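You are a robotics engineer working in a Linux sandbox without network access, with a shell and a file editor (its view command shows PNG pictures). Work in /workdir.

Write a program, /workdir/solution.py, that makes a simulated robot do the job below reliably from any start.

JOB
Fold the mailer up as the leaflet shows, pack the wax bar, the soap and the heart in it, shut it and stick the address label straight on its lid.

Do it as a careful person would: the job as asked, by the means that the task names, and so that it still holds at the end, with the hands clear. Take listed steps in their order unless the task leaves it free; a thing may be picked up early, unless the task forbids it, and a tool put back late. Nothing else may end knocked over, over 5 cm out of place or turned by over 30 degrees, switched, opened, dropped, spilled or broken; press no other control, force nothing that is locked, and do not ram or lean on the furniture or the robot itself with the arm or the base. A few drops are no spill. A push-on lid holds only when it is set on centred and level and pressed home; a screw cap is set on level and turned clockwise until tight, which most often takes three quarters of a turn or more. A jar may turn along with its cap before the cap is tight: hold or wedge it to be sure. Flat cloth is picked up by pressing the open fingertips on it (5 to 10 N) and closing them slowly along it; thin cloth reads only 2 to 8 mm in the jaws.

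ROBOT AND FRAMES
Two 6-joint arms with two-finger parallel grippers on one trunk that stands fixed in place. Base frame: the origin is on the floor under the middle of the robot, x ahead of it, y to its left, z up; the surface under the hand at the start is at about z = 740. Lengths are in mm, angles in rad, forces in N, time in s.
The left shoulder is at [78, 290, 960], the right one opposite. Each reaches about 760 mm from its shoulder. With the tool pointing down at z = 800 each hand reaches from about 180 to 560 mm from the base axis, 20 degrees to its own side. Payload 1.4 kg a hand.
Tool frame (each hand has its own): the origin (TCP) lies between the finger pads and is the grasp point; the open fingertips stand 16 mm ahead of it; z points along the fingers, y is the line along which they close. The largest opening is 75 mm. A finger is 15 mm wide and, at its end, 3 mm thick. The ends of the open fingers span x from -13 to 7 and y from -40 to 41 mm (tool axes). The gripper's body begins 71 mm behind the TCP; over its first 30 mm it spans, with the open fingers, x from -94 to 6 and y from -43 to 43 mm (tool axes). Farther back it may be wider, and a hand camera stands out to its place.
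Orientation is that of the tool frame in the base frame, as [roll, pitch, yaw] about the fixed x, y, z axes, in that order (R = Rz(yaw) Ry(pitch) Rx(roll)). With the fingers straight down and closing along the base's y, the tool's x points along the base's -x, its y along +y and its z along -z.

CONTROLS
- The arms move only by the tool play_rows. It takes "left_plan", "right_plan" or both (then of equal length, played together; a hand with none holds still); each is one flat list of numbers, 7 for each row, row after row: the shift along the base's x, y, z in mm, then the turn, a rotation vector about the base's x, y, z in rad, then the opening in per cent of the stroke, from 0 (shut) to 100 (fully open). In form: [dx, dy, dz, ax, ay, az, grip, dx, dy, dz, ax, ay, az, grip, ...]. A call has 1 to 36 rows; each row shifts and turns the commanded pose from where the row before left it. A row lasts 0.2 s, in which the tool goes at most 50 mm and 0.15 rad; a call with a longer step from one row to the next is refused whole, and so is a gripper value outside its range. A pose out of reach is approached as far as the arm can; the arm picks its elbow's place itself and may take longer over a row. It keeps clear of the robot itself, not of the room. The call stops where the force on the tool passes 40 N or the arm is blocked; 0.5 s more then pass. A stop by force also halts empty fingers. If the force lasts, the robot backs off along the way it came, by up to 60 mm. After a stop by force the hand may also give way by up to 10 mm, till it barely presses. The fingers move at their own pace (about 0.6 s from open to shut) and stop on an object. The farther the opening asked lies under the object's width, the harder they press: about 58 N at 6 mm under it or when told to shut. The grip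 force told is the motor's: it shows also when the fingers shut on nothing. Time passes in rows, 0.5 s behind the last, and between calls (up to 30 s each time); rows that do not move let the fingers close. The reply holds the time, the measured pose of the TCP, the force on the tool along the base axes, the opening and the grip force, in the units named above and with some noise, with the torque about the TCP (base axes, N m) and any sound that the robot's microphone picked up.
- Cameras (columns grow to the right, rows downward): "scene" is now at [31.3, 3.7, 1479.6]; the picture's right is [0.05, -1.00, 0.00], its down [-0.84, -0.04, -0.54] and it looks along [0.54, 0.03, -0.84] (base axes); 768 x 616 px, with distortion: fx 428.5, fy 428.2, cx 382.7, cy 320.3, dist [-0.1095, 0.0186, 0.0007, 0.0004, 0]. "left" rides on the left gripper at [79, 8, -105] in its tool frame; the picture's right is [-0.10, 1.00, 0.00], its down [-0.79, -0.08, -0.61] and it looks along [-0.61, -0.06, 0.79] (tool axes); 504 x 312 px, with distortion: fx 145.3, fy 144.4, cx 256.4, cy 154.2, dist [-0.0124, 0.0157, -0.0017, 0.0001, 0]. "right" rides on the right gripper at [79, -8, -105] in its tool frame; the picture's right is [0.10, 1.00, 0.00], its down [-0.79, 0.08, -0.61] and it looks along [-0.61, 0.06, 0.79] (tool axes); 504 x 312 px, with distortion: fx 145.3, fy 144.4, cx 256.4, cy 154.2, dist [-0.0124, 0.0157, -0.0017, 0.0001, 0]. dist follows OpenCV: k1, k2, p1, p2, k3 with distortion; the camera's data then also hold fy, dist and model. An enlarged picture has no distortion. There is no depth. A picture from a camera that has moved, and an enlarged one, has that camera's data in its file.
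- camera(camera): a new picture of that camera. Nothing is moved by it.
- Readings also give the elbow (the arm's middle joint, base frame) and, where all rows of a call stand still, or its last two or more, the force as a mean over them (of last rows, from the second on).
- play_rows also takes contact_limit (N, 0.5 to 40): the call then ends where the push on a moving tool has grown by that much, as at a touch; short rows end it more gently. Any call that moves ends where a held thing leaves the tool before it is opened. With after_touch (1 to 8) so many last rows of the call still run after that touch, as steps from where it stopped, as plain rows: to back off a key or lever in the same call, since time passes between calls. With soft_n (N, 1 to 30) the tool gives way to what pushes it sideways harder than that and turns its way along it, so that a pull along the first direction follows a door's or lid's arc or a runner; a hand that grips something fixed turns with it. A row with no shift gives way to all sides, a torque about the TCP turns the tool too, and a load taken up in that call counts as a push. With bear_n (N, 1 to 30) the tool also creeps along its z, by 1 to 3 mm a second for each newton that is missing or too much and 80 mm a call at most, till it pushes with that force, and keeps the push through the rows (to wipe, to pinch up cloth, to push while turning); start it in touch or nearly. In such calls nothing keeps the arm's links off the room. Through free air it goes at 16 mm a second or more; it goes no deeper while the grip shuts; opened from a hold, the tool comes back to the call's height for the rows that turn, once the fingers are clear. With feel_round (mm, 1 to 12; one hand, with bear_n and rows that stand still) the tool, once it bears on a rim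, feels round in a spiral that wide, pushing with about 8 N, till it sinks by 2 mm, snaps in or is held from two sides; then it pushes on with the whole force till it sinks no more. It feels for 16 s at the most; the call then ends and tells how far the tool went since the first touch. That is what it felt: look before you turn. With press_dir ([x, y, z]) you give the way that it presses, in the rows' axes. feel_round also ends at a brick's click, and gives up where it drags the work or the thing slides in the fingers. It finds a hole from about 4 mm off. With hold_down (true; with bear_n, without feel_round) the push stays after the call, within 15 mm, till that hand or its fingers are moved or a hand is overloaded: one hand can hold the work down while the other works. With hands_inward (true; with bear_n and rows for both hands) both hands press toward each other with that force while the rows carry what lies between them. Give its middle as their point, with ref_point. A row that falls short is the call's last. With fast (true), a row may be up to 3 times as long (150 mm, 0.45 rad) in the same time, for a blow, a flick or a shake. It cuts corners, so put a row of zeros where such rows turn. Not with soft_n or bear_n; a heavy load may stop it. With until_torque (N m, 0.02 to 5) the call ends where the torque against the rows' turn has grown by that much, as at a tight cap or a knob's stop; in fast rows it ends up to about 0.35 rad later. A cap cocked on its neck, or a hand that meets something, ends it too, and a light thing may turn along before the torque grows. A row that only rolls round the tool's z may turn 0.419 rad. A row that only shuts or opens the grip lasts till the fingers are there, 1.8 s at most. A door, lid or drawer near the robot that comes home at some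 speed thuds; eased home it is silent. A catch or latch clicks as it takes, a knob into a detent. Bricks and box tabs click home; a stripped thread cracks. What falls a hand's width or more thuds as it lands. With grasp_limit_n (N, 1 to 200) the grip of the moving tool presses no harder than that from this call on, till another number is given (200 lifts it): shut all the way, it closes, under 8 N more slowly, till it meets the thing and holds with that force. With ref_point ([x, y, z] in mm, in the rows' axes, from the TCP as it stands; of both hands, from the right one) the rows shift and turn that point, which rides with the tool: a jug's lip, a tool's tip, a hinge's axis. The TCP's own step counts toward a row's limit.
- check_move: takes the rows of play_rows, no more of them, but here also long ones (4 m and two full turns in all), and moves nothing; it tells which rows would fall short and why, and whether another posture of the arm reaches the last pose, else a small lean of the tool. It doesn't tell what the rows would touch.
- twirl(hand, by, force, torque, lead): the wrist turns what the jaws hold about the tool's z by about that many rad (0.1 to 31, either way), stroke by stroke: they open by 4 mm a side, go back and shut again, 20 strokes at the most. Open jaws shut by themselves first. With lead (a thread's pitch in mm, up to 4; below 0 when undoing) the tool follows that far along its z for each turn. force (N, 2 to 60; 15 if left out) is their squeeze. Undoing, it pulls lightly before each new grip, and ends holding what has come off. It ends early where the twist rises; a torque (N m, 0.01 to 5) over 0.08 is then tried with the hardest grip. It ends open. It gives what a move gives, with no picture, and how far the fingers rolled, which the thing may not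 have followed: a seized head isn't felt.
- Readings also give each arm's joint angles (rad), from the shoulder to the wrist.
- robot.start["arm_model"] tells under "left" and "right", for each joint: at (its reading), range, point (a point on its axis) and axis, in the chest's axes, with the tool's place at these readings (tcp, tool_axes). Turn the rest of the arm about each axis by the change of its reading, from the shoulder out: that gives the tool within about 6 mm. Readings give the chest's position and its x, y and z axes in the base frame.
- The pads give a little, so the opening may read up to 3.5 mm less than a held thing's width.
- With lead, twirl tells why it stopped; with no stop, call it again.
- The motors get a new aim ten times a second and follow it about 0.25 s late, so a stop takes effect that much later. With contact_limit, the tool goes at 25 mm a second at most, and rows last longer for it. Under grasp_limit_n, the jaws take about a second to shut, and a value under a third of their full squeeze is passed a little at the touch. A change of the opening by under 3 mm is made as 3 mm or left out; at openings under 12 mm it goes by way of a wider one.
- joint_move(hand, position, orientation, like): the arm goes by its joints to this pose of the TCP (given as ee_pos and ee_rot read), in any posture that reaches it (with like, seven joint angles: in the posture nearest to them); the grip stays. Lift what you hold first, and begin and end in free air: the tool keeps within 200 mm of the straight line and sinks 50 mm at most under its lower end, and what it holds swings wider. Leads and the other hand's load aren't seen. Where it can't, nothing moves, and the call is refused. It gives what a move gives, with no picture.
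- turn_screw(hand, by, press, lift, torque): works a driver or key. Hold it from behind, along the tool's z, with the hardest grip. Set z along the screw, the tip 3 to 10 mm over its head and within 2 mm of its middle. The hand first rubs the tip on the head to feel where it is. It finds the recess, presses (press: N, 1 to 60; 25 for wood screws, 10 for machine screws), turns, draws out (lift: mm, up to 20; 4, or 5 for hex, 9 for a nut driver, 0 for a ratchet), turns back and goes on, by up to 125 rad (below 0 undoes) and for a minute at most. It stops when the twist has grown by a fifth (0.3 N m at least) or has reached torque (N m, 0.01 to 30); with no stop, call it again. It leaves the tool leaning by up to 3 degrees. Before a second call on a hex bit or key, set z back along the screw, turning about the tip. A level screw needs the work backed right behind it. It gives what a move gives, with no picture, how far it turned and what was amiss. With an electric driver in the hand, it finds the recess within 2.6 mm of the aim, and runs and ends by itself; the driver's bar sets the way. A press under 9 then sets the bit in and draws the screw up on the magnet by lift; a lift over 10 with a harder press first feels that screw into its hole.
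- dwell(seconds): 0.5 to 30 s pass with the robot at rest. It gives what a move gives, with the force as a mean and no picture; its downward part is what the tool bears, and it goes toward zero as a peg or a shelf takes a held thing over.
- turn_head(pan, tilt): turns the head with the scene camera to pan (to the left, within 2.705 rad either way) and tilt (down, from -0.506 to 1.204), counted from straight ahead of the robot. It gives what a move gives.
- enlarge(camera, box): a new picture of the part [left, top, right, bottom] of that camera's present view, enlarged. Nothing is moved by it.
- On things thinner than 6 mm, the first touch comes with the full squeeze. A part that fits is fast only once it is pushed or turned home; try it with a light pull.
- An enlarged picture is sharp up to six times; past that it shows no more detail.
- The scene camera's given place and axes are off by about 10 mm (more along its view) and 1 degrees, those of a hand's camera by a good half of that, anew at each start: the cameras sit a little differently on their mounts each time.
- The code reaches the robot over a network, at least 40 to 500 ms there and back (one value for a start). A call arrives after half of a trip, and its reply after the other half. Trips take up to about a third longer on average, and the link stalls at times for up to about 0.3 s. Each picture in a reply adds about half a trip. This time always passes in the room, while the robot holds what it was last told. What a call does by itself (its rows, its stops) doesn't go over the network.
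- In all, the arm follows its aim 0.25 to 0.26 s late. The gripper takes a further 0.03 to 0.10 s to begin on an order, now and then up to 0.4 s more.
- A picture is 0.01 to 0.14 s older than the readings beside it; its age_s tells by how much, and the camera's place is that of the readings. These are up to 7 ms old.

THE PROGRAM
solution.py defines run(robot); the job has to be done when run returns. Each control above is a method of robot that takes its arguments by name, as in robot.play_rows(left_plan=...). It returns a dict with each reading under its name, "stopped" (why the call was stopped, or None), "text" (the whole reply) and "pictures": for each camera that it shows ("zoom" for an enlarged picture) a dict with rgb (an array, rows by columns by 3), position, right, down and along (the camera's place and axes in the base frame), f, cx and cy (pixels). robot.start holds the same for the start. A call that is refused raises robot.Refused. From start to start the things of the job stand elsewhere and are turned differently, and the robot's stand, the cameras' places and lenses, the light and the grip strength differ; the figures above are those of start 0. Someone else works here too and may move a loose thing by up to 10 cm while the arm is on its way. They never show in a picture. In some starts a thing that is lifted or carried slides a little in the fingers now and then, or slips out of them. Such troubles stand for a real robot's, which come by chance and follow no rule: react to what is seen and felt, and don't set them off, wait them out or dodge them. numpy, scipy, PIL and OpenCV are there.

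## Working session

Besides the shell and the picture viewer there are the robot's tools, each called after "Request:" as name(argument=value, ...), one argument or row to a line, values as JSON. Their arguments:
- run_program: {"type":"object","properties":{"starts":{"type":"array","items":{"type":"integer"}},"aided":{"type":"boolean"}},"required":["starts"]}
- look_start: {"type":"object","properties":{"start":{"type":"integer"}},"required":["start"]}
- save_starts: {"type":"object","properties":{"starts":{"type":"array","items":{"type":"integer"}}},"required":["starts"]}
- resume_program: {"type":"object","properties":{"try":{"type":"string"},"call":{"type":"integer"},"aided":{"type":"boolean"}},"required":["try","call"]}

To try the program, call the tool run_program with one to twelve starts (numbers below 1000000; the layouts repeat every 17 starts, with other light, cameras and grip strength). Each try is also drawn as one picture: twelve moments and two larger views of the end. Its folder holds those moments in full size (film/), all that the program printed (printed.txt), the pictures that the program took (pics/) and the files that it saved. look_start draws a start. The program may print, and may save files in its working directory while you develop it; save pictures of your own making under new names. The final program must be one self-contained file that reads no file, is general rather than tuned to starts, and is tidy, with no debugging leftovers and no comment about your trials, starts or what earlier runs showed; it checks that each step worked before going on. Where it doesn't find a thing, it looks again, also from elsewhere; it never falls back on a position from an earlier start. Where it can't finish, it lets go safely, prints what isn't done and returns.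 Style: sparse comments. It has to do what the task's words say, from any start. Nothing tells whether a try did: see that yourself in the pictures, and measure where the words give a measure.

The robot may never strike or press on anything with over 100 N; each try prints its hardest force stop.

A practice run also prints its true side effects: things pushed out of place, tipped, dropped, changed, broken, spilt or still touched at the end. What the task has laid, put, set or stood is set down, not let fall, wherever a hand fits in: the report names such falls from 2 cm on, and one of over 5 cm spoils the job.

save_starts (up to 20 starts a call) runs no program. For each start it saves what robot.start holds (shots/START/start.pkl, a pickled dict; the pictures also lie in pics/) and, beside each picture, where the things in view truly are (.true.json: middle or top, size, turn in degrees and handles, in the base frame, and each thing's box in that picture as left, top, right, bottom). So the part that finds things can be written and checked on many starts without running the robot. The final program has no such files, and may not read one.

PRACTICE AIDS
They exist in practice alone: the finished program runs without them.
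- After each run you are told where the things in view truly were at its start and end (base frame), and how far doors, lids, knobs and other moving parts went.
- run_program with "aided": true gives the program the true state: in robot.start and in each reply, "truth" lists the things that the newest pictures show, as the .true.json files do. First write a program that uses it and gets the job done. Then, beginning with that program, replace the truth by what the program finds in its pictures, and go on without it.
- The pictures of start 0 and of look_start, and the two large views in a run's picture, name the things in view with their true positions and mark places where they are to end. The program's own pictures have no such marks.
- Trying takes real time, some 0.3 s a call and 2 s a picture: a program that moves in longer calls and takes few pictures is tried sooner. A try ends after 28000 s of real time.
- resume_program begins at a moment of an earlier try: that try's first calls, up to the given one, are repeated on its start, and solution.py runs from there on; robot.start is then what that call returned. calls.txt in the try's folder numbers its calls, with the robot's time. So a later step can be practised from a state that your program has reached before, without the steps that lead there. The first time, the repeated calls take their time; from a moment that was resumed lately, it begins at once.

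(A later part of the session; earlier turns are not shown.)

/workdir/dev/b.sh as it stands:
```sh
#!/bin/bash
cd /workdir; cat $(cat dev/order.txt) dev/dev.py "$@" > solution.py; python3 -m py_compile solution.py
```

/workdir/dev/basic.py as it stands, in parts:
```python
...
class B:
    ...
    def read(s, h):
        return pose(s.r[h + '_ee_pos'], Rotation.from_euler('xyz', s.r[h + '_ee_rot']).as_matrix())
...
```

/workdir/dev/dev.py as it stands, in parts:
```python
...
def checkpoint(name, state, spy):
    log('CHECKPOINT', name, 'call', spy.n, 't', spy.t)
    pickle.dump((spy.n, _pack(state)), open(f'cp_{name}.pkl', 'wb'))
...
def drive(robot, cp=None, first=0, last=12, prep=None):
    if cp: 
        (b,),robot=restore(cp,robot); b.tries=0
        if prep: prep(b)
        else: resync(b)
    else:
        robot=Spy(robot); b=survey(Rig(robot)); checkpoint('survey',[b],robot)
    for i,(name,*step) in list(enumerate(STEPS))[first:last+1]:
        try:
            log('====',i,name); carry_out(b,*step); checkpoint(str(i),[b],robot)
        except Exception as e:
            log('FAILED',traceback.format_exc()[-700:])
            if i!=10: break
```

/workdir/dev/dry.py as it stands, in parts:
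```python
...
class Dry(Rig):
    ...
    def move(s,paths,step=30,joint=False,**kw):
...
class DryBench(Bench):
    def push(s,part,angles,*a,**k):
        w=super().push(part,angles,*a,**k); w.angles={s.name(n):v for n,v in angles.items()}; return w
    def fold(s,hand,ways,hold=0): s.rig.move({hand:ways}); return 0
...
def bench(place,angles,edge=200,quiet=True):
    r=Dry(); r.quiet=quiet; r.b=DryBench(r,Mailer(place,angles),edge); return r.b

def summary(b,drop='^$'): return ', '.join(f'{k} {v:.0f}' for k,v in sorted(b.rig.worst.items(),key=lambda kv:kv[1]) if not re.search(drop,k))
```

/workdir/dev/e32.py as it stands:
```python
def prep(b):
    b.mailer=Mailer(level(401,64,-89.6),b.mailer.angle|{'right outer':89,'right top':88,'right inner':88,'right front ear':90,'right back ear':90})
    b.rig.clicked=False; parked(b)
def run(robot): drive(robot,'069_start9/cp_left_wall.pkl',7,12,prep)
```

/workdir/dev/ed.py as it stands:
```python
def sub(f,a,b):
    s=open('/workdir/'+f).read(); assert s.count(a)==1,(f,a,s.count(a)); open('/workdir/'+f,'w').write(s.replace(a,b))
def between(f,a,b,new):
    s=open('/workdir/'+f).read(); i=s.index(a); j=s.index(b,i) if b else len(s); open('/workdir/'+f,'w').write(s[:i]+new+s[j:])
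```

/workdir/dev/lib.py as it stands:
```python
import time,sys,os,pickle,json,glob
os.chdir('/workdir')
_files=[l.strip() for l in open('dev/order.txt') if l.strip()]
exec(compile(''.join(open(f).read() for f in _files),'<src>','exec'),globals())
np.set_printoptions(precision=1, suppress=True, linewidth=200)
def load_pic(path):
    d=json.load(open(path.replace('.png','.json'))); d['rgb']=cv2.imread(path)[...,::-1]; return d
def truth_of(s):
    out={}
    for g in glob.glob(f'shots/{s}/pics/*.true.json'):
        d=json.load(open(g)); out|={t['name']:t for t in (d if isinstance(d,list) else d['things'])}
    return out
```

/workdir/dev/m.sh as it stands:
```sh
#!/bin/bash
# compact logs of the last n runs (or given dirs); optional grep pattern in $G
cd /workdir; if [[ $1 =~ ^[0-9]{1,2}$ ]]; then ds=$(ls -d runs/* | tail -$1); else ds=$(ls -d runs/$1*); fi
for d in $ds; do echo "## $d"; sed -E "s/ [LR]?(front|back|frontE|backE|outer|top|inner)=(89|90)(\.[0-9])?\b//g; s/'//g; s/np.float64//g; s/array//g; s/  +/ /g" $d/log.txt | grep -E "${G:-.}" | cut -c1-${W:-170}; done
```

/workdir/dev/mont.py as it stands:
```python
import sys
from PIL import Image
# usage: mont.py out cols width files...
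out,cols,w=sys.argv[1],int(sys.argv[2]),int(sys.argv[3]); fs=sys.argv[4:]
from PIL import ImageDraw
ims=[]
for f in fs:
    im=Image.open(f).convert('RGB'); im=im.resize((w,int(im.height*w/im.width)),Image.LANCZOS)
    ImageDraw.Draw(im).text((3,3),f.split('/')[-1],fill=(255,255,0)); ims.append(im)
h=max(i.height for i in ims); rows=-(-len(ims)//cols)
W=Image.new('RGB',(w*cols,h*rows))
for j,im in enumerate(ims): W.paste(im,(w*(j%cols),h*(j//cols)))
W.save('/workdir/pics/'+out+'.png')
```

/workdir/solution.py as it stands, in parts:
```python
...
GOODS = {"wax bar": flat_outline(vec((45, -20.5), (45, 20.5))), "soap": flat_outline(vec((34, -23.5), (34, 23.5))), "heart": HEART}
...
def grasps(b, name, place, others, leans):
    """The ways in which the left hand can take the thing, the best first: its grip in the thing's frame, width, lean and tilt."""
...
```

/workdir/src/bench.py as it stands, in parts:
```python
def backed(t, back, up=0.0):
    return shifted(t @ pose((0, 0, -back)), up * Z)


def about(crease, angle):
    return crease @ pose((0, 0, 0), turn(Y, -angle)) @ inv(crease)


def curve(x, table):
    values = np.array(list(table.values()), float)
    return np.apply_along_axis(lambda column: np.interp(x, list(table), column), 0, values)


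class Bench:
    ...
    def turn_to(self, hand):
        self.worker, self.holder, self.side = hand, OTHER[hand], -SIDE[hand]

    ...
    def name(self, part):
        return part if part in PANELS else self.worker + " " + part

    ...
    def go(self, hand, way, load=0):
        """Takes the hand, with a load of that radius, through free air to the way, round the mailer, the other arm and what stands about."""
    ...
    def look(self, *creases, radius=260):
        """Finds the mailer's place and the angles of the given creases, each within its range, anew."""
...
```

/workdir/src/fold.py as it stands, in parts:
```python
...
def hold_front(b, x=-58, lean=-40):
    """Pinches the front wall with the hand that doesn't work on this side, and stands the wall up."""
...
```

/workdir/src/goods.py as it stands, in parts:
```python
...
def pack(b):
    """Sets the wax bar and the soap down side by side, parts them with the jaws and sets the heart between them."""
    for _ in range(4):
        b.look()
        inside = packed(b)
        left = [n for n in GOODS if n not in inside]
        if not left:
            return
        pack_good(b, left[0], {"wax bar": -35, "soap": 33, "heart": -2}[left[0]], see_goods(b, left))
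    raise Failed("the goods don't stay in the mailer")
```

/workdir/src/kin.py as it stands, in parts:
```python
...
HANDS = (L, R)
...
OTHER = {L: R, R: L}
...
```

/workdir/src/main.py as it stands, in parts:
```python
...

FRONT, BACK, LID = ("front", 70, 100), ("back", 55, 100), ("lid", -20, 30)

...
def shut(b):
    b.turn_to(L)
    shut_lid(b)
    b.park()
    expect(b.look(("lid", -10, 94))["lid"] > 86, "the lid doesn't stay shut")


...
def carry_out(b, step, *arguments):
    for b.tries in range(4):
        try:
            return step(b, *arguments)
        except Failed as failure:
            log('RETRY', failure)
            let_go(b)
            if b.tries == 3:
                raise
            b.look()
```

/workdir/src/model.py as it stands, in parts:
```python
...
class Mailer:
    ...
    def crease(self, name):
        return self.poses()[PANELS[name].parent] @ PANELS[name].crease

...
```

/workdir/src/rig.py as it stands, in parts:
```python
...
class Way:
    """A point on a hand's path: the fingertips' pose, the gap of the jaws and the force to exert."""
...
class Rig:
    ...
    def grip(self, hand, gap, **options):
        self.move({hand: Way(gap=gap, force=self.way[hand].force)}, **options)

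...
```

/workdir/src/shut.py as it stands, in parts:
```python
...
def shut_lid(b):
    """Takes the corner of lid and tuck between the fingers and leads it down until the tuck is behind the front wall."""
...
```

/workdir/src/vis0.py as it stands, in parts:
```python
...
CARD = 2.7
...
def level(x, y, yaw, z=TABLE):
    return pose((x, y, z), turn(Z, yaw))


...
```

```bash
cd /workdir; W=190 dev/m.sh 070 | grep -v "^go " | sed -E 's/ e\[[^]]*\]//g; s/ [LR](outer|top|inner|frontE|backE)=[0-9.]+//g' | cut -c1-165; ls runs/070_start9/s*.jpg | wc -l
```

```text
## runs/070_start9
resync left 0.0 0.46
resync right 0.0 0.55
look 0.49 [402.0 63.8 -89.4] front=87.6 back=88.5 @=(409, 65, 741, -90, 0)
==== 7 folding the tuck
look 0.72 [433.1 96.4 -89.7] front=87.6 back=88.5 lid=2.0 @=(440, 97, 742, -90, 0)
364 pinch R[ 47.9 58.7 205.4] f[ 0.9 -0. 1.2] g2.4
367 over tuck flap=87 @=(441, 98, 742, -89, 0) R[ 47.8 38.7 178.1] f[-1.4 2.8 0.1] g2.4
367 over L[-44.9 -60.9 36.2] f[-0.3 0.1 -9.4] g2.8 R[ 47.8 38.7 178.1] f[-1.4 2.8 0.1] g2.4
368 snap 2 
370 back tuck flap=48 lid=2 @=(441, 98, 742, -89, 1) R[ 49.8 33.7 196.8] f[ 0.4 -0.2 0.2] g2.4
look 0.78 [433.6 96.9 -89.3] front=87.6 back=88.5 lid=5.1 tuck=46.7 
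CHECKPOINT 7 call 373 t 871.6
==== 8 folding the right wing
look 0.68 [388.3 50.8 -90.1] front=87.6 back=88.5 lid=4.7 tuck=46.7 @=(395, 52, 742, -90, 0)
390 wing L[-47.9 -61.1 35.2] f[ 0.7 0.2 -10.4] g2.8 R[ 57.8 55.1 143.7] f[-8.7 3. -5. ] g0.0
391 snap 5 Rlid wing=30 lid=26 tuck flap=38 @=(398, 57, 741, -88, 0)
393 rest Rlid wing=18 front=91 back=91 @=(395, 55, 743, -90, 2) R[124.3 15.1 152. ] f[-0.2 -0.8 -0.1] g0.0
look 0.64 [388.9 54.2 -89.6] front=87.6 back=88.5 lid=17.6 tuck=35.9 Rwing=17.1 @=(395, 55, 741, -90, 0)
RETRY the wing doesnt stay folded
look 0.59 [388.9 54.2 -89.6] front=87.6 back=88.5 lid=17.6 tuck=35.9 Rwing=17.1 
look 0.72 [386.9 53.3 -89.1] front=87.6 back=88.5 lid=17.1 tuck=35.9 Rwing=17.1 lid=12 @=(394, 54, 742, -89, 1)
418 wing L[-52.1 -60.7 35.4] f[ 2.6 0.5 -12.6] g2.9 R[ 67.6 54.8 135.7] f[-9.1 1.9 -3.9] g0.0
419 snap 9 Rlid wing=31 lid=27 @=(398, 64, 742, -85, 0)
421 rest Rlid wing=21 front=91 @=(389, 58, 743, -91, 2) R[124. 4.5 139.4] f[ 1. -1.6 0.4] g0.0
look 0.61 [383.7 57.9 -89.7] front=87.6 back=88.5 lid=18.1 tuck=35.8 Rwing=18.4 lid=13 @=(390, 59, 741, -90, 0)
RETRY the wing doesnt stay folded
look 0.62 [383.6 57.9 -89.7] front=87.6 back=88.5 lid=18.1 tuck=35.8 Rwing=18.4 
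look 0.72 [389.4 51.5 -89.2] front=87.6 back=88.5 lid=18.6 tuck=35.8 Rwing=18.4 @=(397, 52, 743, -89, 1)
446 wing L[-54.6 -62.5 33.9] f[ 2.2 0.1 -11.4] g2.9 R[ 60.8 54.9 135.4] f[-6. -1. -2.5] g0.0
447 snap 13 Rlid wing=32 lid=27 @=(399, 66, 742, -86, 0)
449 rest Rlid wing=22 front=91 @=(390, 60, 743, -91, 2) R[124.4 1.8 136.4] f[ 1.1 -1.4 0.6] g0.0
look 0.64 [385.1 60.5 -89.8] front=87.6 back=88.5 lid=18.2 tuck=36.7 Rwing=20.2 tuck flap=40 lid=13 @=(391, 61, 741, -90, 0)
RETRY the wing doesnt stay folded
look 0.65 [385.0 60.5 -89.8] front=87.6 back=88.5 lid=18.2 tuck=36.7 Rwing=20.2 
look 0.69 [389.4 52.4 -89.4] front=87.6 back=88.5 lid=18.5 tuck=36.7 Rwing=20.2 @=(397, 53, 743, -89, 1)
475 wing L[-50.4 -61. 35.4] f[ 1.6 0.3 -11.3] g2.9 R[ 57.3 58.4 138.2] f[-4.8 -1.2 -2.4] g0.0
476 snap 17 Rlid wing=35 lid=26 tuck flap=38 @=(400, 64, 742, -86, 0)
478 rest Rlid wing=20 front=91 @=(390, 57, 743, -93, 1) R[121.8 4.1 138. ] f[ 1.9 -1.8 1.3] g0.0
look 0.64 [385.4 57.0 -90.6] front=87.6 back=88.5 lid=18.5 tuck=36.0 Rwing=20.2 Rlid wing=18 @=(391, 58, 741, -91, 0)
RETRY the wing doesnt stay folded
FAILED Traceback (most recent call last):
 File "solution.py", line 1987, in drive
 log(====,i,name); carry_out(b,*step); checkpoint(str(i),[b],robot)
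 ~~~~~~~~~^^^^^^^^^
 File "solution.py", line 1870, in carry_out
 return step(b, *arguments)
 File "solution.py", line 1831, in wing
 expect(b.look(LID, ("wing", 0, 120), ("tuck", 10, 90))[b.name("wing")] > 82, "the wing doesnt stay folded")
 ~~~~~~^^^^^^^^^^^^^^^^^^^^^^^^^^^^^^^^^^^^^^^^^^^^^^^^^^^^^^^^^^^^^^^^^^^^^^^^^^^^^^^^^^^^^^^^^^^^^^^^^^^^^^
 File "solution.py", line 288, in expect
 raise Failed(otherwise)
<run_path>.Failed: the wing doesnt stay folded
19
```

```bash
cd /workdir; python3 dev/mont.py a 3 600 runs/070_start9/s04.jpg runs/070_start9/s05.jpg runs/057_start4/s04.jpg;  W=200 dev/m.sh 057 | sed -E 's/ e\[[^]]*\]//g' | sed -n 8,24p; grep -n -A16 "^def fold_wing" runs/057_start4/solution.py; tail -25 runs/057_start4/solution.py
```

```text
419 over L[-46.8 -58.7 35.3] f[-0.7 -0.2 -8.8] g2.7 R[ 49.2 43.6 180. ] f[-0.6 1.6 0.2] g2.4
420 snap 2 
422 back tuck flap=49 lid=0 @=(443, 99, 742, -89, 0) R[ 50.4 38.9 197.9] f[ 1.3 -1. 0.6] g2.4
look 0.77 [389.4 52.5 -89.4] back=88.8 lid=2.2 tuck=46.3 @=(399, 56, 742, -89, 0)
CHECKPOINT T call 427 t 701.8
431 fold Rlid wing=15 back=91 @=(398, 55, 742, -90, 0) R[130.4 42.2 125.1] f[-0.1 -2.1 0.1] g0.0
433 fold Rlid wing=27 R[127. 34.1 124.5] f[-1.4 -1.3 0.1] g0.0
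435 fold Rlid wing=45 R[119.5 24.9 124.5] f[-1.6 -1.1 0.4] g0.0
437 fold Rlid wing=60 R[109.7 20.9 128.2] f[-2.1 -1.1 -0.2] g0.0
439 fold Rlid wing=80 R[ 97.8 13.5 126.7] f[-1.7 -0.3 0.2] g0.0
441 fold Rlid wing=92 tuck flap=41 R[ 89.7 14.7 125.4] f[-1.3 -0.1 0.3] g0.0
443 fold Rlid wing=105 @=(398, 55, 742, -89, 0) R[ 80.2 14.9 123.5] f[-1.8 0.7 0.1] g0.0
445 fold Rlid wing=123 lid=-2 @=(399, 56, 741, -89, 0) R[ 65.4 19.5 127.8] f[-0.8 0.5 -0. ] g0.0
447 fold Rlid wing=134 R[ 57.2 24.7 125.8] f[-1.3 1.6 -0.3] g0.0
449 fold Rlid wing=148 lid=-4 R[ 49.5 36.5 125.7] f[-0.8 1.3 0.2] g0.0
450 wing L[-46. -60.6 35. ] f[-0.3 -0.2 -8.9] g2.7 R[ 49.4 36.3 125.7] f[-0.7 1.3 0.2] g0.0
451 snap 4 
1277:def fold_wing(b, most=152):
1278-    rig, hand = b.rig, b.worker
1279-
1280-    def at(angle, force=0.0):
1281-        return b.push("wing", {"wing": angle}, (133, 184, -2), (57, curve(angle, {-25: 8, 0: 12, 30: 10, 120: -20, 155: -38}), 0), force)
1282-
1283-    before = at(-25)
1284-    b.go(hand, Way(backed(before.t, 45, 15), 0))
1285-    rig.move({hand: [before, at(0, 1.5)]}, 12)
1286-    b.fold(hand, [at(a, curve(a, {75: 3.4, 100: 1.9})) for a in (*range(15, most - 7, 15), most)]); S(b, 'wing', (0, 20, 130))
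1287-    rig.move({hand: [at(a) for a in (most - 12, 120, 95)] + [backed(at(80).t, 30, 10)]}, 14); Q(b, 'rest', (87 * b.side, 30, 130))
1288-    b.mailer.angle[b.name("wing")] = 90
1289-
1290-
1291-def shut_lid(b):
1292-    """Takes the corner of lid and tuck between the fingers and leads it down until the tuck is behind the front wall."""
1293-    rig, hand = b.rig, b.worker
    out=[]
    for p in ((0,70,50),(0,-62,40),(95*b.side,0,60)): b.rig.close_up(apply(b.mailer.place,p),25); out+=angles(b.rig.robot)
    show(b.rig,tag+' '+' '.join(out),b.mailer.place)
DEEP=False
def Q(b,tag,p=None,hands=None):
    b.rig.close_up(apply(b.mailer.place,(92*b.side,0,50) if p is None else p),25)
    show(b.rig,tag+' '+angles(b.rig.robot)[0],b.mailer.place,hands or [b.worker])
def resync(b):
    rig=b.rig; rig.reply=rig.robot.start
    for h in HANDS:
        t=rig.sent[h]; off=np.linalg.norm(rig.reading(h)[:3,3]-t[:3,3])
        rig.heard(rig.robot.joint_move(hand=h,position=[float(v) for v in t[:3,3]],orientation=[float(v) for v in Rotation.from_matrix(t[:3,:3]).as_euler('xyz')]))
        log('resync',h,off,np.linalg.norm(rig.reading(h)[:3,3]-t[:3,3]))
    b.look()
def job(b):
    b.turn_to(R); hold_front(b,-45); b.carry(L,level(435,95,-90)); b.rig.move({L:Way(force=-10*Z)}); b.look(('lid',-10,10))
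    fold_tuck(b); b.park(R); b.carry(L,level(390,50,-90)); b.rig.move({L:Way(force=-10*Z)}); b.look(('lid',-10,30),('tuck',10,100))
    checkpoint('T',[b],b.rig.robot)
    fold_wing(b); b.park(R); b.look(('lid',-20,30),('wing',40,120))
    b.leave(L,30,40,gap=36); b.park(L); b.turn_to(L); hold_front(b,-45); b.carry(R,level(380,-45,-90)); b.rig.move({R:Way(force=-10*Z)}); b.look(('lid',-20,30))
    fold_wing(b); b.park(L); b.carry(R,level(365,70,-90)); b.leave(R,30,40,gap=36); b.park(R); b.look(('lid',-20,30),('tuck',10,100),('wing',40,120),('right wing',40,120))
    checkpoint('W',[b],b.rig.robot)
def run(robot):
    global DEEP; DEEP=True
    (b,),robot=restore('054_start4/cp_S3.pkl',robot); resync(b); job(b); log(b.rig.sounds)
```

View /workdir/pics/a.png

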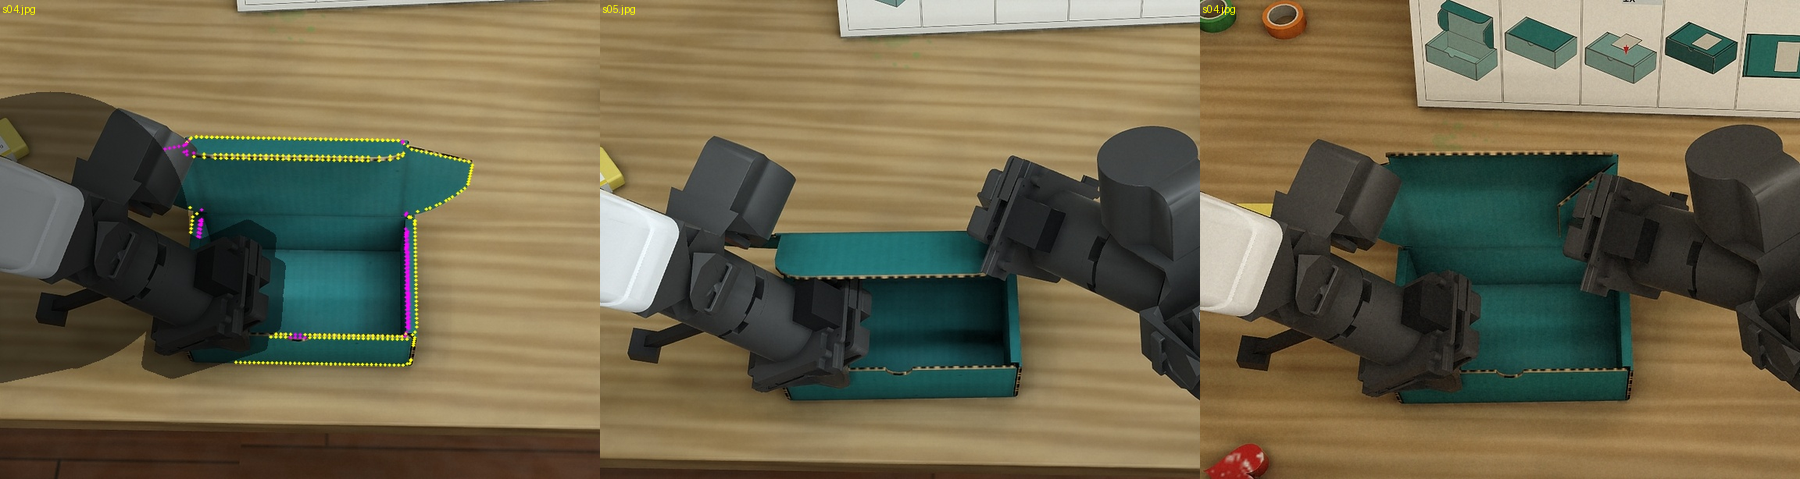

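```bash
cd /workdir; python3 - <<'E'
exec(open('dev/ed.py').read())
between('src/shut.py','def fold_wing(','def shut_lid(','''def twist_wing(b, lean=50, most=75):
    """Breaks the wing's crease in a pinch: a push on the flat wing would bend the lid instead."""
    rig, hand, now = b.rig, b.worker, b.mailer.angle[b.name("wing")]
    flat = b.push("wing", {"wing": 0}, (124, 192, CARD / 2), (lean, -b.mailer.angle["lid"], 0)).t

    def at(angle):
        return about(b.mailer.crease(b.name("wing")), angle) @ flat

    b.go(hand, Way(backed(at(now), 40), 44))
    rig.move({hand: at(now)}, 12)
    rig.grip(hand, 0, grasp_limit_n=25); Q(b, 'pinch', (87 * b.side, 30, 130))
    rig.move({hand: [at(a) for a in np.linspace(now, most, 6)] + [Way()] * 3}, 10); Q(b, 'twist', (87 * b.side, 30, 130))
    rig.move({hand: [at(55), at(38), Way(gap=30), Way(), backed(at(38), 40)]}, 12); Q(b, 'free', (87 * b.side, 30, 130))
    b.mailer.angle[b.name("wing")] = 35


def fold_wing(b, most=158):
    rig, hand = b.rig, b.worker

    def at(angle, force=0.0):
        return b.push("wing", {"wing": angle}, (133, 180, -2), (57, curve(angle, {-25: 8, 0: 12, 30: 10, 120: -20, 155: -38}), 0), force)

    if b.mailer.angle[b.name("wing")] < 30:
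        twist_wing(b)
    now = b.mailer.angle[b.name("wing")]
    b.go(hand, Way(backed(at(now - 30).t, 35), 0))
    rig.move({hand: [at(now - 30), at(now, 0.7)]}, 12)
    b.fold(hand, [at(a, curve(a, {45: 1.5, 75: 2.6, 100: 1.9})) for a in (*range(50, most - 7, 15), most) if a > now]); S(b, 'wing', (0, 20, 130))
    rig.move({hand: [at(a) for a in (most - 12, 120, 95)] + [backed(at(80).t, 30, 10)]}, 14); Q(b, 'rest', (87 * b.side, 30, 130))
    b.mailer.angle[b.name("wing")] = 90


''')
E
cat > dev/d7.py <<'E'
exec(open('/workdir/dev/dry.py').read())
def S(*a,**k): pass
Q=S
def log(*a): pass
F={f'{h} {e}':90 for h in HANDS for e in ('front ear','back ear','outer','top','inner')}|{'front':89,'back':89,'tuck':45,'lid':2}
for h,pl in ((R,level(390,50,-90)),(L,level(380,-45,-90))):
  for lean,most in ((57,75),(50,75),(42,75),(35,75),(42,90)):
    b=bench(pl,F|{OTHER[h]+' wing':88 if h==L else 0},quiet=2); b.turn_to(h); hold_front(b,-45); b.rig.worst={}; twist_wing(b,lean,most); print(h,lean,most,summary(b,'wing|L:front|R:front'))
  b.rig.worst={}; fold_wing(b); print(summary(b,'L:front|R:front'))
E
python3 dev/d7.py
```

```text
right 57 75 
right 50 75 R:tuck -4
right 42 75 R:tuck -10
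right 35 75 R:tuck -13
right 42 90 R:tuck -13
R:tuck -3, R:right wing -1
left 57 75 
left 50 75 L:tuck -4
left 42 75 L:tuck -10
left 35 75 L:tuck -13
left 42 90 L:tuck -13
L:tuck -3, L:left wing -1
```

```bash
cd /workdir; python3 - <<'E'
exec(open('dev/ed.py').read())
sub('src/shut.py','def twist_wing(b, lean=50, most=75):','def twist_wing(b):')
sub('src/shut.py','(lean, -b.mailer.angle["lid"], 0)','(57, -b.mailer.angle["lid"], 0)')
sub('src/shut.py','np.linspace(now, most, 6)','np.linspace(now, 78, 6)')
sub('src/main.py','for b.tries in range(4):','for b.tries in range(TRIES):')
sub('src/main.py','if b.tries == 3:','if b.tries == TRIES - 1:')
sub('src/main.py','FRONT, BACK, LID =','TRIES = 4\nFRONT, BACK, LID =')
sub('src/goods.py','''    for _ in range(4):
        b.look()
        inside''','''    for _ in range(5):
        b.look()
        inside''')
E
cat >> dev/e32.py <<'E'
TRIES=2
E
sed -i 's/            if i!=10: break/            if i!=10: break/' dev/dev.py
python3 - <<'E'
exec(open('/workdir/dev/ed.py').read())
sub('dev/dev.py',"log('====',i,name); carry_out(b,*step); checkpoint(str(i),[b],robot)","log('====',i,name); (carry_out if i!=10 else lambda b,f: f(b))(b,*step); checkpoint(str(i),[b],robot)")
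E
dev/b.sh dev/e32.py
```

```text
(no output)
```

Request:
resume_program(
  try="069_start9",
  call=425,
  aided=true,
)

```text
start 9: the program ran to its end; ended at 1266 s after 212 calls; force stops 0; side effects: none; picture: runs/071_start9/film.png
truly, at the start (base frame, mm): mailer middle [396.0, -48.0, 741.0], turned -78.0 degrees; wax bar middle [411.0, 388.0, 748.0], turned -70.0 degrees; mailer inside top [400.0, -48.0, 743.0], turned -78.0 degrees; soap middle [561.0, 380.0, 748.0], turned -51.0 degrees; heart middle [442.0, 232.0, 748.0], turned -10.0 degrees; address label middle [577.0, -362.0, 815.0], turned -81.0 degrees; mailer left inner wall middle [354.0, 146.0, 741.0], turned to 0.0 degrees (shut 90.0, open 0.0); mailer left wall top middle [361.0, 113.0, 741.0], turned to 0.0 degrees (shut 90.0, open 0.0); mailer left outer wall middle [368.0, 79.0, 741.0], turned to -0.0 degrees (shut 90.0, open 0.0); mailer left front ear middle [283.0, 51.0, 741.0], turned to -0.0 degrees (shut 90.0, open 0.0); mailer left back ear middle [457.0, 89.0, 741.0], turned to 0.0 degrees (shut 90.0, open 0.0); mailer right inner wall middle [438.0, -243.0, 741.0], turned to 0.0 degrees (shut 90.0, open 0.0); mailer right front ear middle [334.0, -186.0, 741.0], turned to -0.0 degrees (shut 90.0, open 0.0); mailer left lid wing middle [549.0, 97.0, 741.0], turned to 0.0 degrees (shut 90.0, open 0.0); mailer right wall top middle [430.0, -210.0, 741.0], turned to 0.0 degrees (shut 90.0, open 0.0); mailer right outer wall middle [423.0, -176.0, 741.0], turned to -0.0 degrees (shut 90.0, open 0.0)
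truly, at the end (base frame, mm): mailer middle [408.0, 46.0, 741.0], turned -60.0 degrees; wax bar middle [378.0, 95.0, 751.0], turned 38.0 degrees; mailer inside top [411.0, 48.0, 743.0], turned -60.0 degrees; soap middle [433.0, -7.0, 751.0], turned 23.0 degrees; heart middle [419.0, 53.0, 751.0], turned 123.0 degrees; address label middle [430.0, 28.0, 804.0], turned -60.0 degrees; mailer left wall top middle [359.0, 128.0, 804.0], turned to 90.8 degrees (shut 90.0, open 0.0); mailer left outer wall middle [358.0, 131.0, 773.0], turned to 89.6 degrees (shut 90.0, open 0.0); mailer left inner wall middle [361.0, 125.0, 773.0], turned to 88.5 degrees (shut 90.0, open 0.0); mailer left lid wing middle [364.0, 122.0, 779.0], turned to 89.1 degrees (shut 90.0, open 0.0); mailer left front ear middle [331.0, 112.0, 772.0], turned to 89.5 degrees (shut 90.0, open 0.0); label feeder middle [617.0, -355.0, 777.0], turned -81.0 degrees
truly, parts that move: mailer left inner wall turns from 90 (shut) to 0 (open) degrees: 0 at the start, 0 to 88.5 on the way, 88.5 at the end; mailer left wall top turns from 90 (shut) to 0 (open) degrees: 0 at the start, 0 to 90.9 on the way, 90.8 at the end; mailer left outer wall turns from 90 (shut) to 0 (open) degrees: -0 at the start, -0 to 89.6 on the way, 89.6 at the end; mailer left front ear turns from 90 (shut) to 0 (open) degrees: -0 at the start, -0 to 89.5 on the way, 89.5 at the end; mailer left back ear turns from 90 (shut) to 0 (open) degrees: 0 at the start, 0 to 89.5 on the way, 89.5 at the end; mailer right inner wall turns from 90 (shut) to 0 (open) degrees: 0 at the start, 0 to 86.8 on the way, 86.8 at the end; mailer right front ear turns from 90 (shut) to 0 (open) degrees: -0 at the start, -0 to 89.5 on the way, 89.5 at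 the end; mailer left lid wing turns from 90 (shut) to 0 (open) degrees: 0 at the start, 0 to 149.9 on the way, 89.1 at the end
```

```bash
cd /workdir; W=230 dev/m.sh 071 | sed -E 's/ e\[[^]]*\]//g; s/ [LR](outer|top|inner|frontE|backE)=[0-9.]+//g; s/ front=87.6 back=88.5//' | cut -c1-175; ls runs/071_start9/s*.jpg | wc -l
```

```text
## runs/071_start9
resync left 0.0 0.46
resync right 0.0 0.55
look 0.49 [402.0 63.8 -89.4] @=(409, 65, 741, -90, 0)
==== 7 folding the tuck
look 0.75 [432.8 95.9 -89.5] lid=2.1 @=(440, 97, 742, -89, 0)
364 pinch tuck flap=2 R[ 48.4 59.6 208.6] f[ 0.3 -0.1 0.7] g2.4
367 over tuck flap=89 lid=-2 R[ 48.6 39.2 178.3] f[-1.7 3. -0. ] g2.5
367 over L[-46.3 -60.6 35.8] f[-0.4 -0. -9.3] g2.7 R[ 48.6 39.2 178.3] f[-1.7 3. -0. ] g2.5
368 snap 2 
370 back tuck flap=50 lid=1 @=(440, 97, 742, -89, 1) R[ 49.1 32.9 198.7] f[-0.3 0.8 -0.4] g2.4
look 0.78 [433.0 96.2 -89.2] lid=3.8 tuck=48.1 @=(440, 97, 742, -89, 0)
CHECKPOINT 7 call 373 t 871.6
==== 8 folding the right wing
look 0.68 [388.9 51.8 -89.9] lid=3.5 tuck=48.1 @=(396, 53, 742, -90, 0)
380 pinch Rlid wing=2 @=(396, 53, 741, -90, 0) R[124.5 53.9 132.1] f[-0.3 0.6 0. ] g2.5
382 twist Rlid wing=79 @=(397, 53, 742, -89, 0) R[ 93.4 19.9 130. ] f[ 0.7 -0.1 0.9] g2.5
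384 free Rlid wing=40 R[142.2 12.8 153.6] f[ 0.2 -0.1 0.2] g30.5
go right 2 0.0
395 wing L[-45.9 -61.1 35.1] f[ 0.2 0.1 -9.5] g2.7 R[ 47.6 39.7 121.4] f[-1.3 2. -0.2] g0.0
396 snap 5 Rlid wing=151 lid=-4 @=(397, 53, 741, -89, 0)
398 rest Rlid wing=88 @=(397, 53, 742, -89, 0) R[124.3 11.7 145.4] f[ 0.3 -0.2 0.4] g0.0
go left 2 0.0
look 0.7 [389.6 51.9 -89.7] lid=1.3 tuck=48.0 Rwing=88.2 @=(397, 52, 741, -90, 0)
CHECKPOINT 8 call 402 t 935.2
==== 9 folding the left wing
go right 12 0.0
look 0.75 [377.1 -43.7 -89.7] lid=2.5 tuck=48.0 Rwing=88.2 lid=-1 @=(385, -43, 742, -90, 1)
412 pinch @=(385, -44, 742, -90, 1) L[-125.6 55.7 129.6] f[-0.4 0.4 0.5] g2.4
414 twist Llid wing=79 L[-94.4 17.6 128.1] f[-0.3 1.3 0.2] g2.5
416 free Llid wing=40 L[-142.2 14.2 154.5] f[-0.2 -0.1 0.1] g30.5
go left 2 0.0
427 wing L[-48.3 39.5 122.5] f[ 3.2 3.8 -1.9] g0.0 R[ 48.2 -62.6 34.9] f[ 0.5 0.1 -8.8] g2.7
428 snap 8 Llid wing=150 lid=-4 @=(385, -45, 741, -90, 0)
430 rest Llid wing=87 @=(385, -45, 742, -90, 0) L[-126.2 13.1 147.2] f[ 1.1 0.5 -0.7] g0.0
look 0.74 [394.9 42.9 -60.7] lid=1.3 tuck=48.3 Lwing=87.4 Rwing=88.2 lid=-1 @=(402, 43, 741, -61, 0)
CHECKPOINT 9 call 435 t 1014.2
==== 10 packing the goods
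look 0.73 [395.0 42.8 -60.6] lid=1.3 tuck=48.3 Lwing=87.4 Rwing=88.2 
packed {wax bar: (0, 0), soap: (0, 0), heart: (0, 0)}
good wax bar 0.86 (([474.7, 464. ]), 21)
good soap 0.8 (([552.7, 378.5]), 129)
good heart 1.2 (([375.7, 465.5]), 117)
good wax bar 1.0 (([546.7, 450.5]), 21)
look 0.73 [395.0 42.8 -60.6] lid=1.3 tuck=48.3 Lwing=87.4 Rwing=88.2 
packed {wax bar: (0, 0), soap: (0, 0), heart: (0, 0)}
good wax bar 0.86 (([540.7, 452. ]), 24)
good soap 0.8 (([552.7, 378.5]), 129)
good heart 1.2 (([375.7, 465.5]), 117)
good wax bar 0.93 (([546.7, 453.5]), 24)
go left 16 0.0
456 wax bar L[-37.6 7.2 10.9] f[ 0.1 0.3 -0.3] g48.3 R[ 354.2 -378.9 218.8] f[-0. 0. 0.9] g0.0
457 snap 18 
go left 10 0.0
look 0.72 [395.1 42.8 -60.6] lid=1.3 tuck=48.3 Lwing=87.4 Rwing=88.2 
packed {wax bar: (527, ([-37.1, 3.4])), soap: (0, 0), heart: (0, 0)}
good soap 0.8 (([552.7, 378.5]), 129)
good heart 1.2 (([375.7, 465.5]), 117)
good soap 0.69 (([557.2, 371. ]), 129)
go left 15 0.0
475 soap L[30.6 7.1 9.9] f[ 0.1 -0.1 -0.2] g54.3 R[ 353.6 -379.6 218.9] f[-0. 0. 0.9] g0.0
476 snap 23 
479 spread L[-2.5 10.5 35.1] f[ 0.5 -0.3 -0.8] g55.3 R[ 353.5 -379.9 218.9] f[-0. 0.1 0.9] g0.0
480 snap 24 
go left 10 0.0
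look 0.7 [395.0 42.8 -60.6] lid=1.3 tuck=48.3 Lwing=87.4 Rwing=88.2 
packed {wax bar: (520, ([-52.3, 3.5])), soap: (475, ([51.2, -4.7])), heart: (0, 0)}
good heart 1.2 (([375.7, 465.5]), 117)
good heart 1.5 (([375.7, 465.5]), 117)
go left 16 0.0
496 heart L[-1.3 7.6 9.9] f[-0.3 -0. -0.3] g58.1 R[ 353.6 -379.8 219. ] f[0. 0.1 0.9] g0.0
497 snap 29 
go left 10 0.0
look 0.7 [394.9 42.8 -60.6] lid=1.3 tuck=48.3 Lwing=87.4 Rwing=88.2 
packed {wax bar: (523, ([-57.9, 3.2])), soap: (480, ([56.6, -4.4])), heart: (350, ([-0.1, 8. ]))}
CHECKPOINT 10 call 502 t 1150.6
==== 11 shutting the lid
506 corner tuck flap=97 lid=8 L[-12. 33.2 167.3] f[ 0.4 1.1 -4.5] g49.1
 STOP 512 stopped in row 2 (left hand): the held thing left the tool; the commanded pose is now the measured one
517 down tuck flap=88 lid=91 Llid wing=89 back=91 @=(409, 48, 741, -59, 0) L[-14.4 -48.4 52. ] f[-0.4 -1.6 -1.5] g61.7
519 f L[-14.4 -47. 51.9] f[-0.5 -1.7 -5.2] g61.9
521 f L[-14.4 -47.2 51.8] f[ -0.7 -1.9 -11.3] g62.2
524 off L[-23.2 -53.6 126.9] f[-0.2 -0.6 0.9] g61.7
look 0.47 [402.1 47.6 -59.0] lid=99.9 tuck=89.0 Lwing=87.4 Rwing=88.2 
CHECKPOINT 11 call 527 t 1188.5
==== 12 sticking the label on
label [ 566.6 -361.9 815. ] -81.32 1.07 0.96
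(0, 1) 25.0
label [ 564.5 -360. 817.8] -81.18 0.99
538 snap 34 
538 up [([570.0, -361.0, 882.0], -81.0, 49, [850.0, 913.0])] R[ 0.6 -27.8 91.9] f[-0.1 -0.1 -0.3] g0.1
go right 2 0.0
in hand 0.94 [-2.6 -7.5 2. ] [-4.6 -0.1 1.4]
544 snap 36 @=(408, 47, 741, -59, 0)
544 lying [([431.0, 29.0, 809.0], -60.0, 3, [804.0, 815.0])] R[ 4.6 -27.4 5.1] f[-1.6 5.1 -2.8] g0.1
549 snap 37 @=(408, 46, 741, -60, 0)
549 off [([430.0, 29.0, 805.0], -60.0, 2, [804.0, 806.0])] R[ 5.2 -76.8 35.2] f[-1. 4.8 -2.7] g14.1
go right 9 0.0
562 end L[-429.4 68.1 217.2] f[0.1 0.3 1.9] g0.0 R[ 341.7 -398.5 218. ] f[0.1 0.1 1.7] g0.0
563 snap 38 
CHECKPOINT 12 call 563 t 1265.5
39
```

View /workdir/runs/071_start9/film.png

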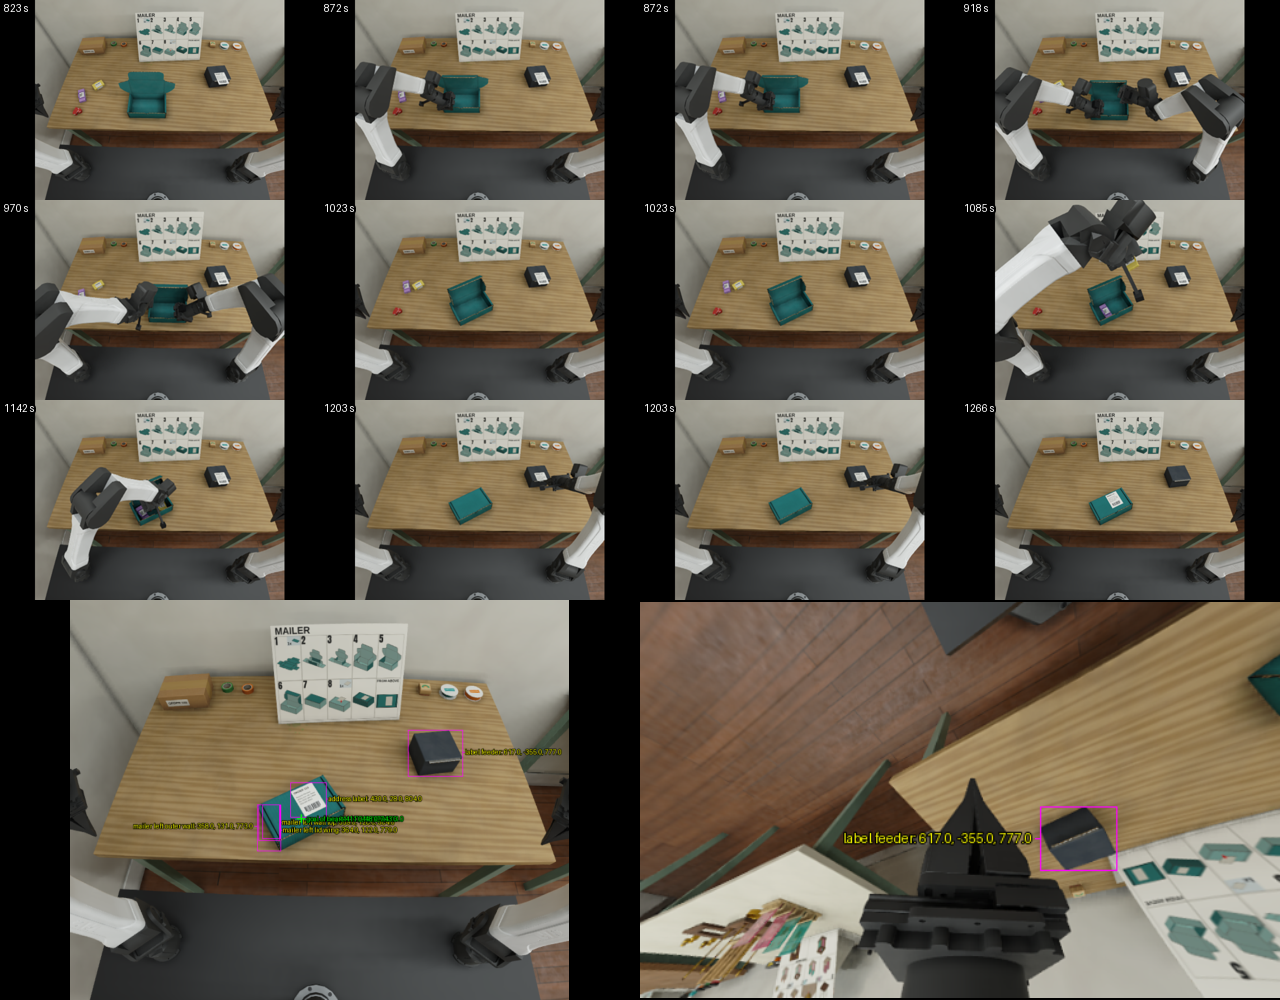

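```bash
cd /workdir; python3 dev/mont.py a 3 620 runs/071_start9/s31.jpg runs/071_start9/s32.jpg runs/071_start9/s38.jpg
```

```text
(no output)
```

View /workdir/pics/a.png

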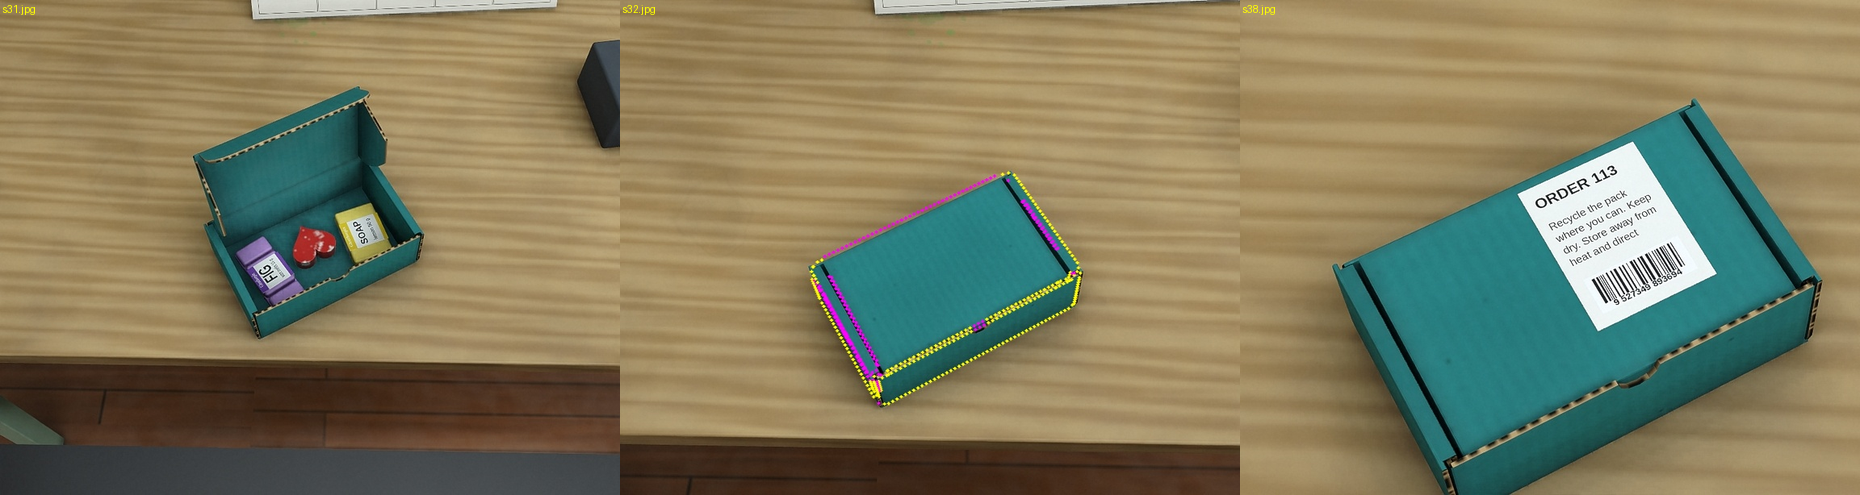

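```bash
cd /workdir; python3 dev/mont.py a 3 620 runs/071_start9/s33.jpg runs/071_start9/s35.jpg runs/071_start9/s36.jpg;  W=230 dev/m.sh 062 | grep -A12 "^label" | sed -E 's/ e\[[^]]*\]//g' | cut -c1-200; ls runs/071_start9/pics | tail -14 | tr '\n' ' '
```

```text
label [ 370.1 -379.3 815. ] -64.11 0.93 0.98
(0, 1) 25.0
label [ 367.9 -382. 818.1] -64.26 1.0
538 snap 4 Rinner=86
538 up [([379.0, -380.0, 881.0], -63.0, 50, [849.0, 912.0])] R[ 0.3 -26.2 92. ] f[-0.1 -1.2 1.1] g0.0
CHECKPOINT L call 538 t 897.8
in hand 0.94 [-2. -7.5 2.2] [-4.1 -0.1 9.2]
542 snap 6 @=(401, 64, 741, -56, 0)
542 touch [([430.0, 46.0, 823.0], -58.0, 23, [806.0, 840.0])] R[ -1.8 -17.3 31.2] f[ 0.2 -0.6 0.3] g0.1
544 snap 7 @=(402, 64, 742, -56, 0)
544 lying [([429.0, 45.0, 810.0], -58.0, 2, [804.0, 816.0])] R[ -2.5 -21.9 7.3] f[-0.2 -1.3 -0.3] g0.1
547 snap 8 @=(401, 64, 741, -56, 0)
547 pressed [([428.0, 45.0, 809.0], -58.0, 2, [804.0, 815.0])] R[ -2.5 -22.3 6.9] f[-0.2 -1.2 -0.4] g0.1
549 snap 9 
549 open [([428.0, 44.0, 807.0], -58.0, 2, [803.0, 810.0])] R[ -0.7 -20.5 7.9] f[ 0.2 -3.8 1.5] g14.2
662_zoom.json 662_zoom.png 664_zoom.json 664_zoom.png 672_zoom.json 672_zoom.png 675_zoom.json 675_zoom.png 678_zoom.json 678_zoom.png 683_zoom.json 683_zoom.png 697_zoom.json 697_zoom.png 
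```

View /workdir/pics/a.png

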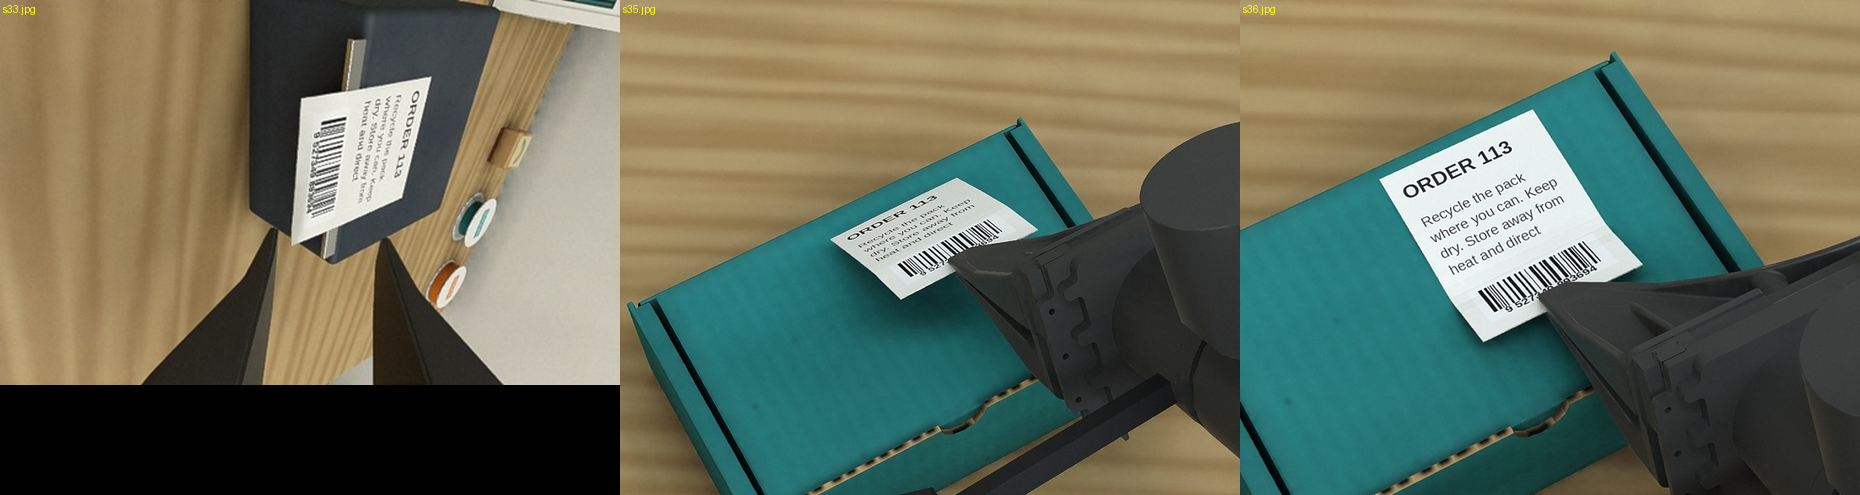

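```bash
cd /workdir; cat > dev/d8.py <<'E'
exec(open('/workdir/dev/dry.py').read())
def log(*a): pass
b=bench(level(400,0,0),{},quiet=2)
for s in range(17):
    t=truth_of(s); print(s,[(round(t[n]['centre'][0]),round(t[n]['centre'][1])) for n in GOODS], end='; ' if s%2==0 else '\n')
print()
leans=(-25,-10,5,15,25,35,45)
for y in (620,560,500,440,380,300,220,140,60):
    print(y,' '.join(''.join('#' if grasps(b,'wax bar',level(x,y,a),{},leans) else '.' for a in range(0,180,45)) for x in range(220,760,50)))
print('   ',' '.join(f'{x:4d}' for x in range(220,760,50)))
E
python3 dev/d8.py
```

```text
0 [(322, 362), (368, 249), (612, 395)]; 1 [(554, 331), (393, 353), (680, 166)]
2 [(430, 287), (629, 174), (536, 133)]; 3 [(366, 154), (351, 308), (606, 190)]
4 [(228, 450), (506, 306), (272, 283)]; 5 [(506, 145), (401, 175), (485, 307)]
6 [(430, 254), (452, 426), (585, 244)]; 7 [(244, 293), (425, 130), (386, 315)]
8 [(229, 258), (326, 401), (485, 354)]; 9 [(411, 388), (561, 380), (442, 232)]
10 [(503, 406), (525, 119), (564, 238)]; 11 [(390, 103), (401, 226), (596, 194)]
12 [(403, 400), (519, 449), (590, 315)]; 13 [(414, 265), (477, 155), (550, 289)]
14 [(442, 260), (588, 295), (567, 209)]; 15 [(375, 274), (558, 378), (648, 253)]
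16 [(362, 147), (234, 158), (501, 98)]; 
620 #### #### #### #### #### #### #### ###. ##.. .... ....
560 #### #### #### #### #### #### #### #### ###. ##.. ....
500 #### #### #### #### #### #### #### #### #### ##.. ....
440 ##.# #### #### #### #### #### #### #### #### ##.# #...
380 ##.# #### #### #### #### #### #### #### #### ##.# ##..
300 ##.# #### #### #### #### #### #### #### #### ##.# #...
220 ##.# #### #### #### #### #### #### #### #### ##.# #..#
140 ##.# #### #### #### #### #### #### #### #### ##.# #...
60 ##.# #### #### #### #### #### #### #### #### #..# ....
     220  270  320  370  420  470  520  570  620  670  720
```

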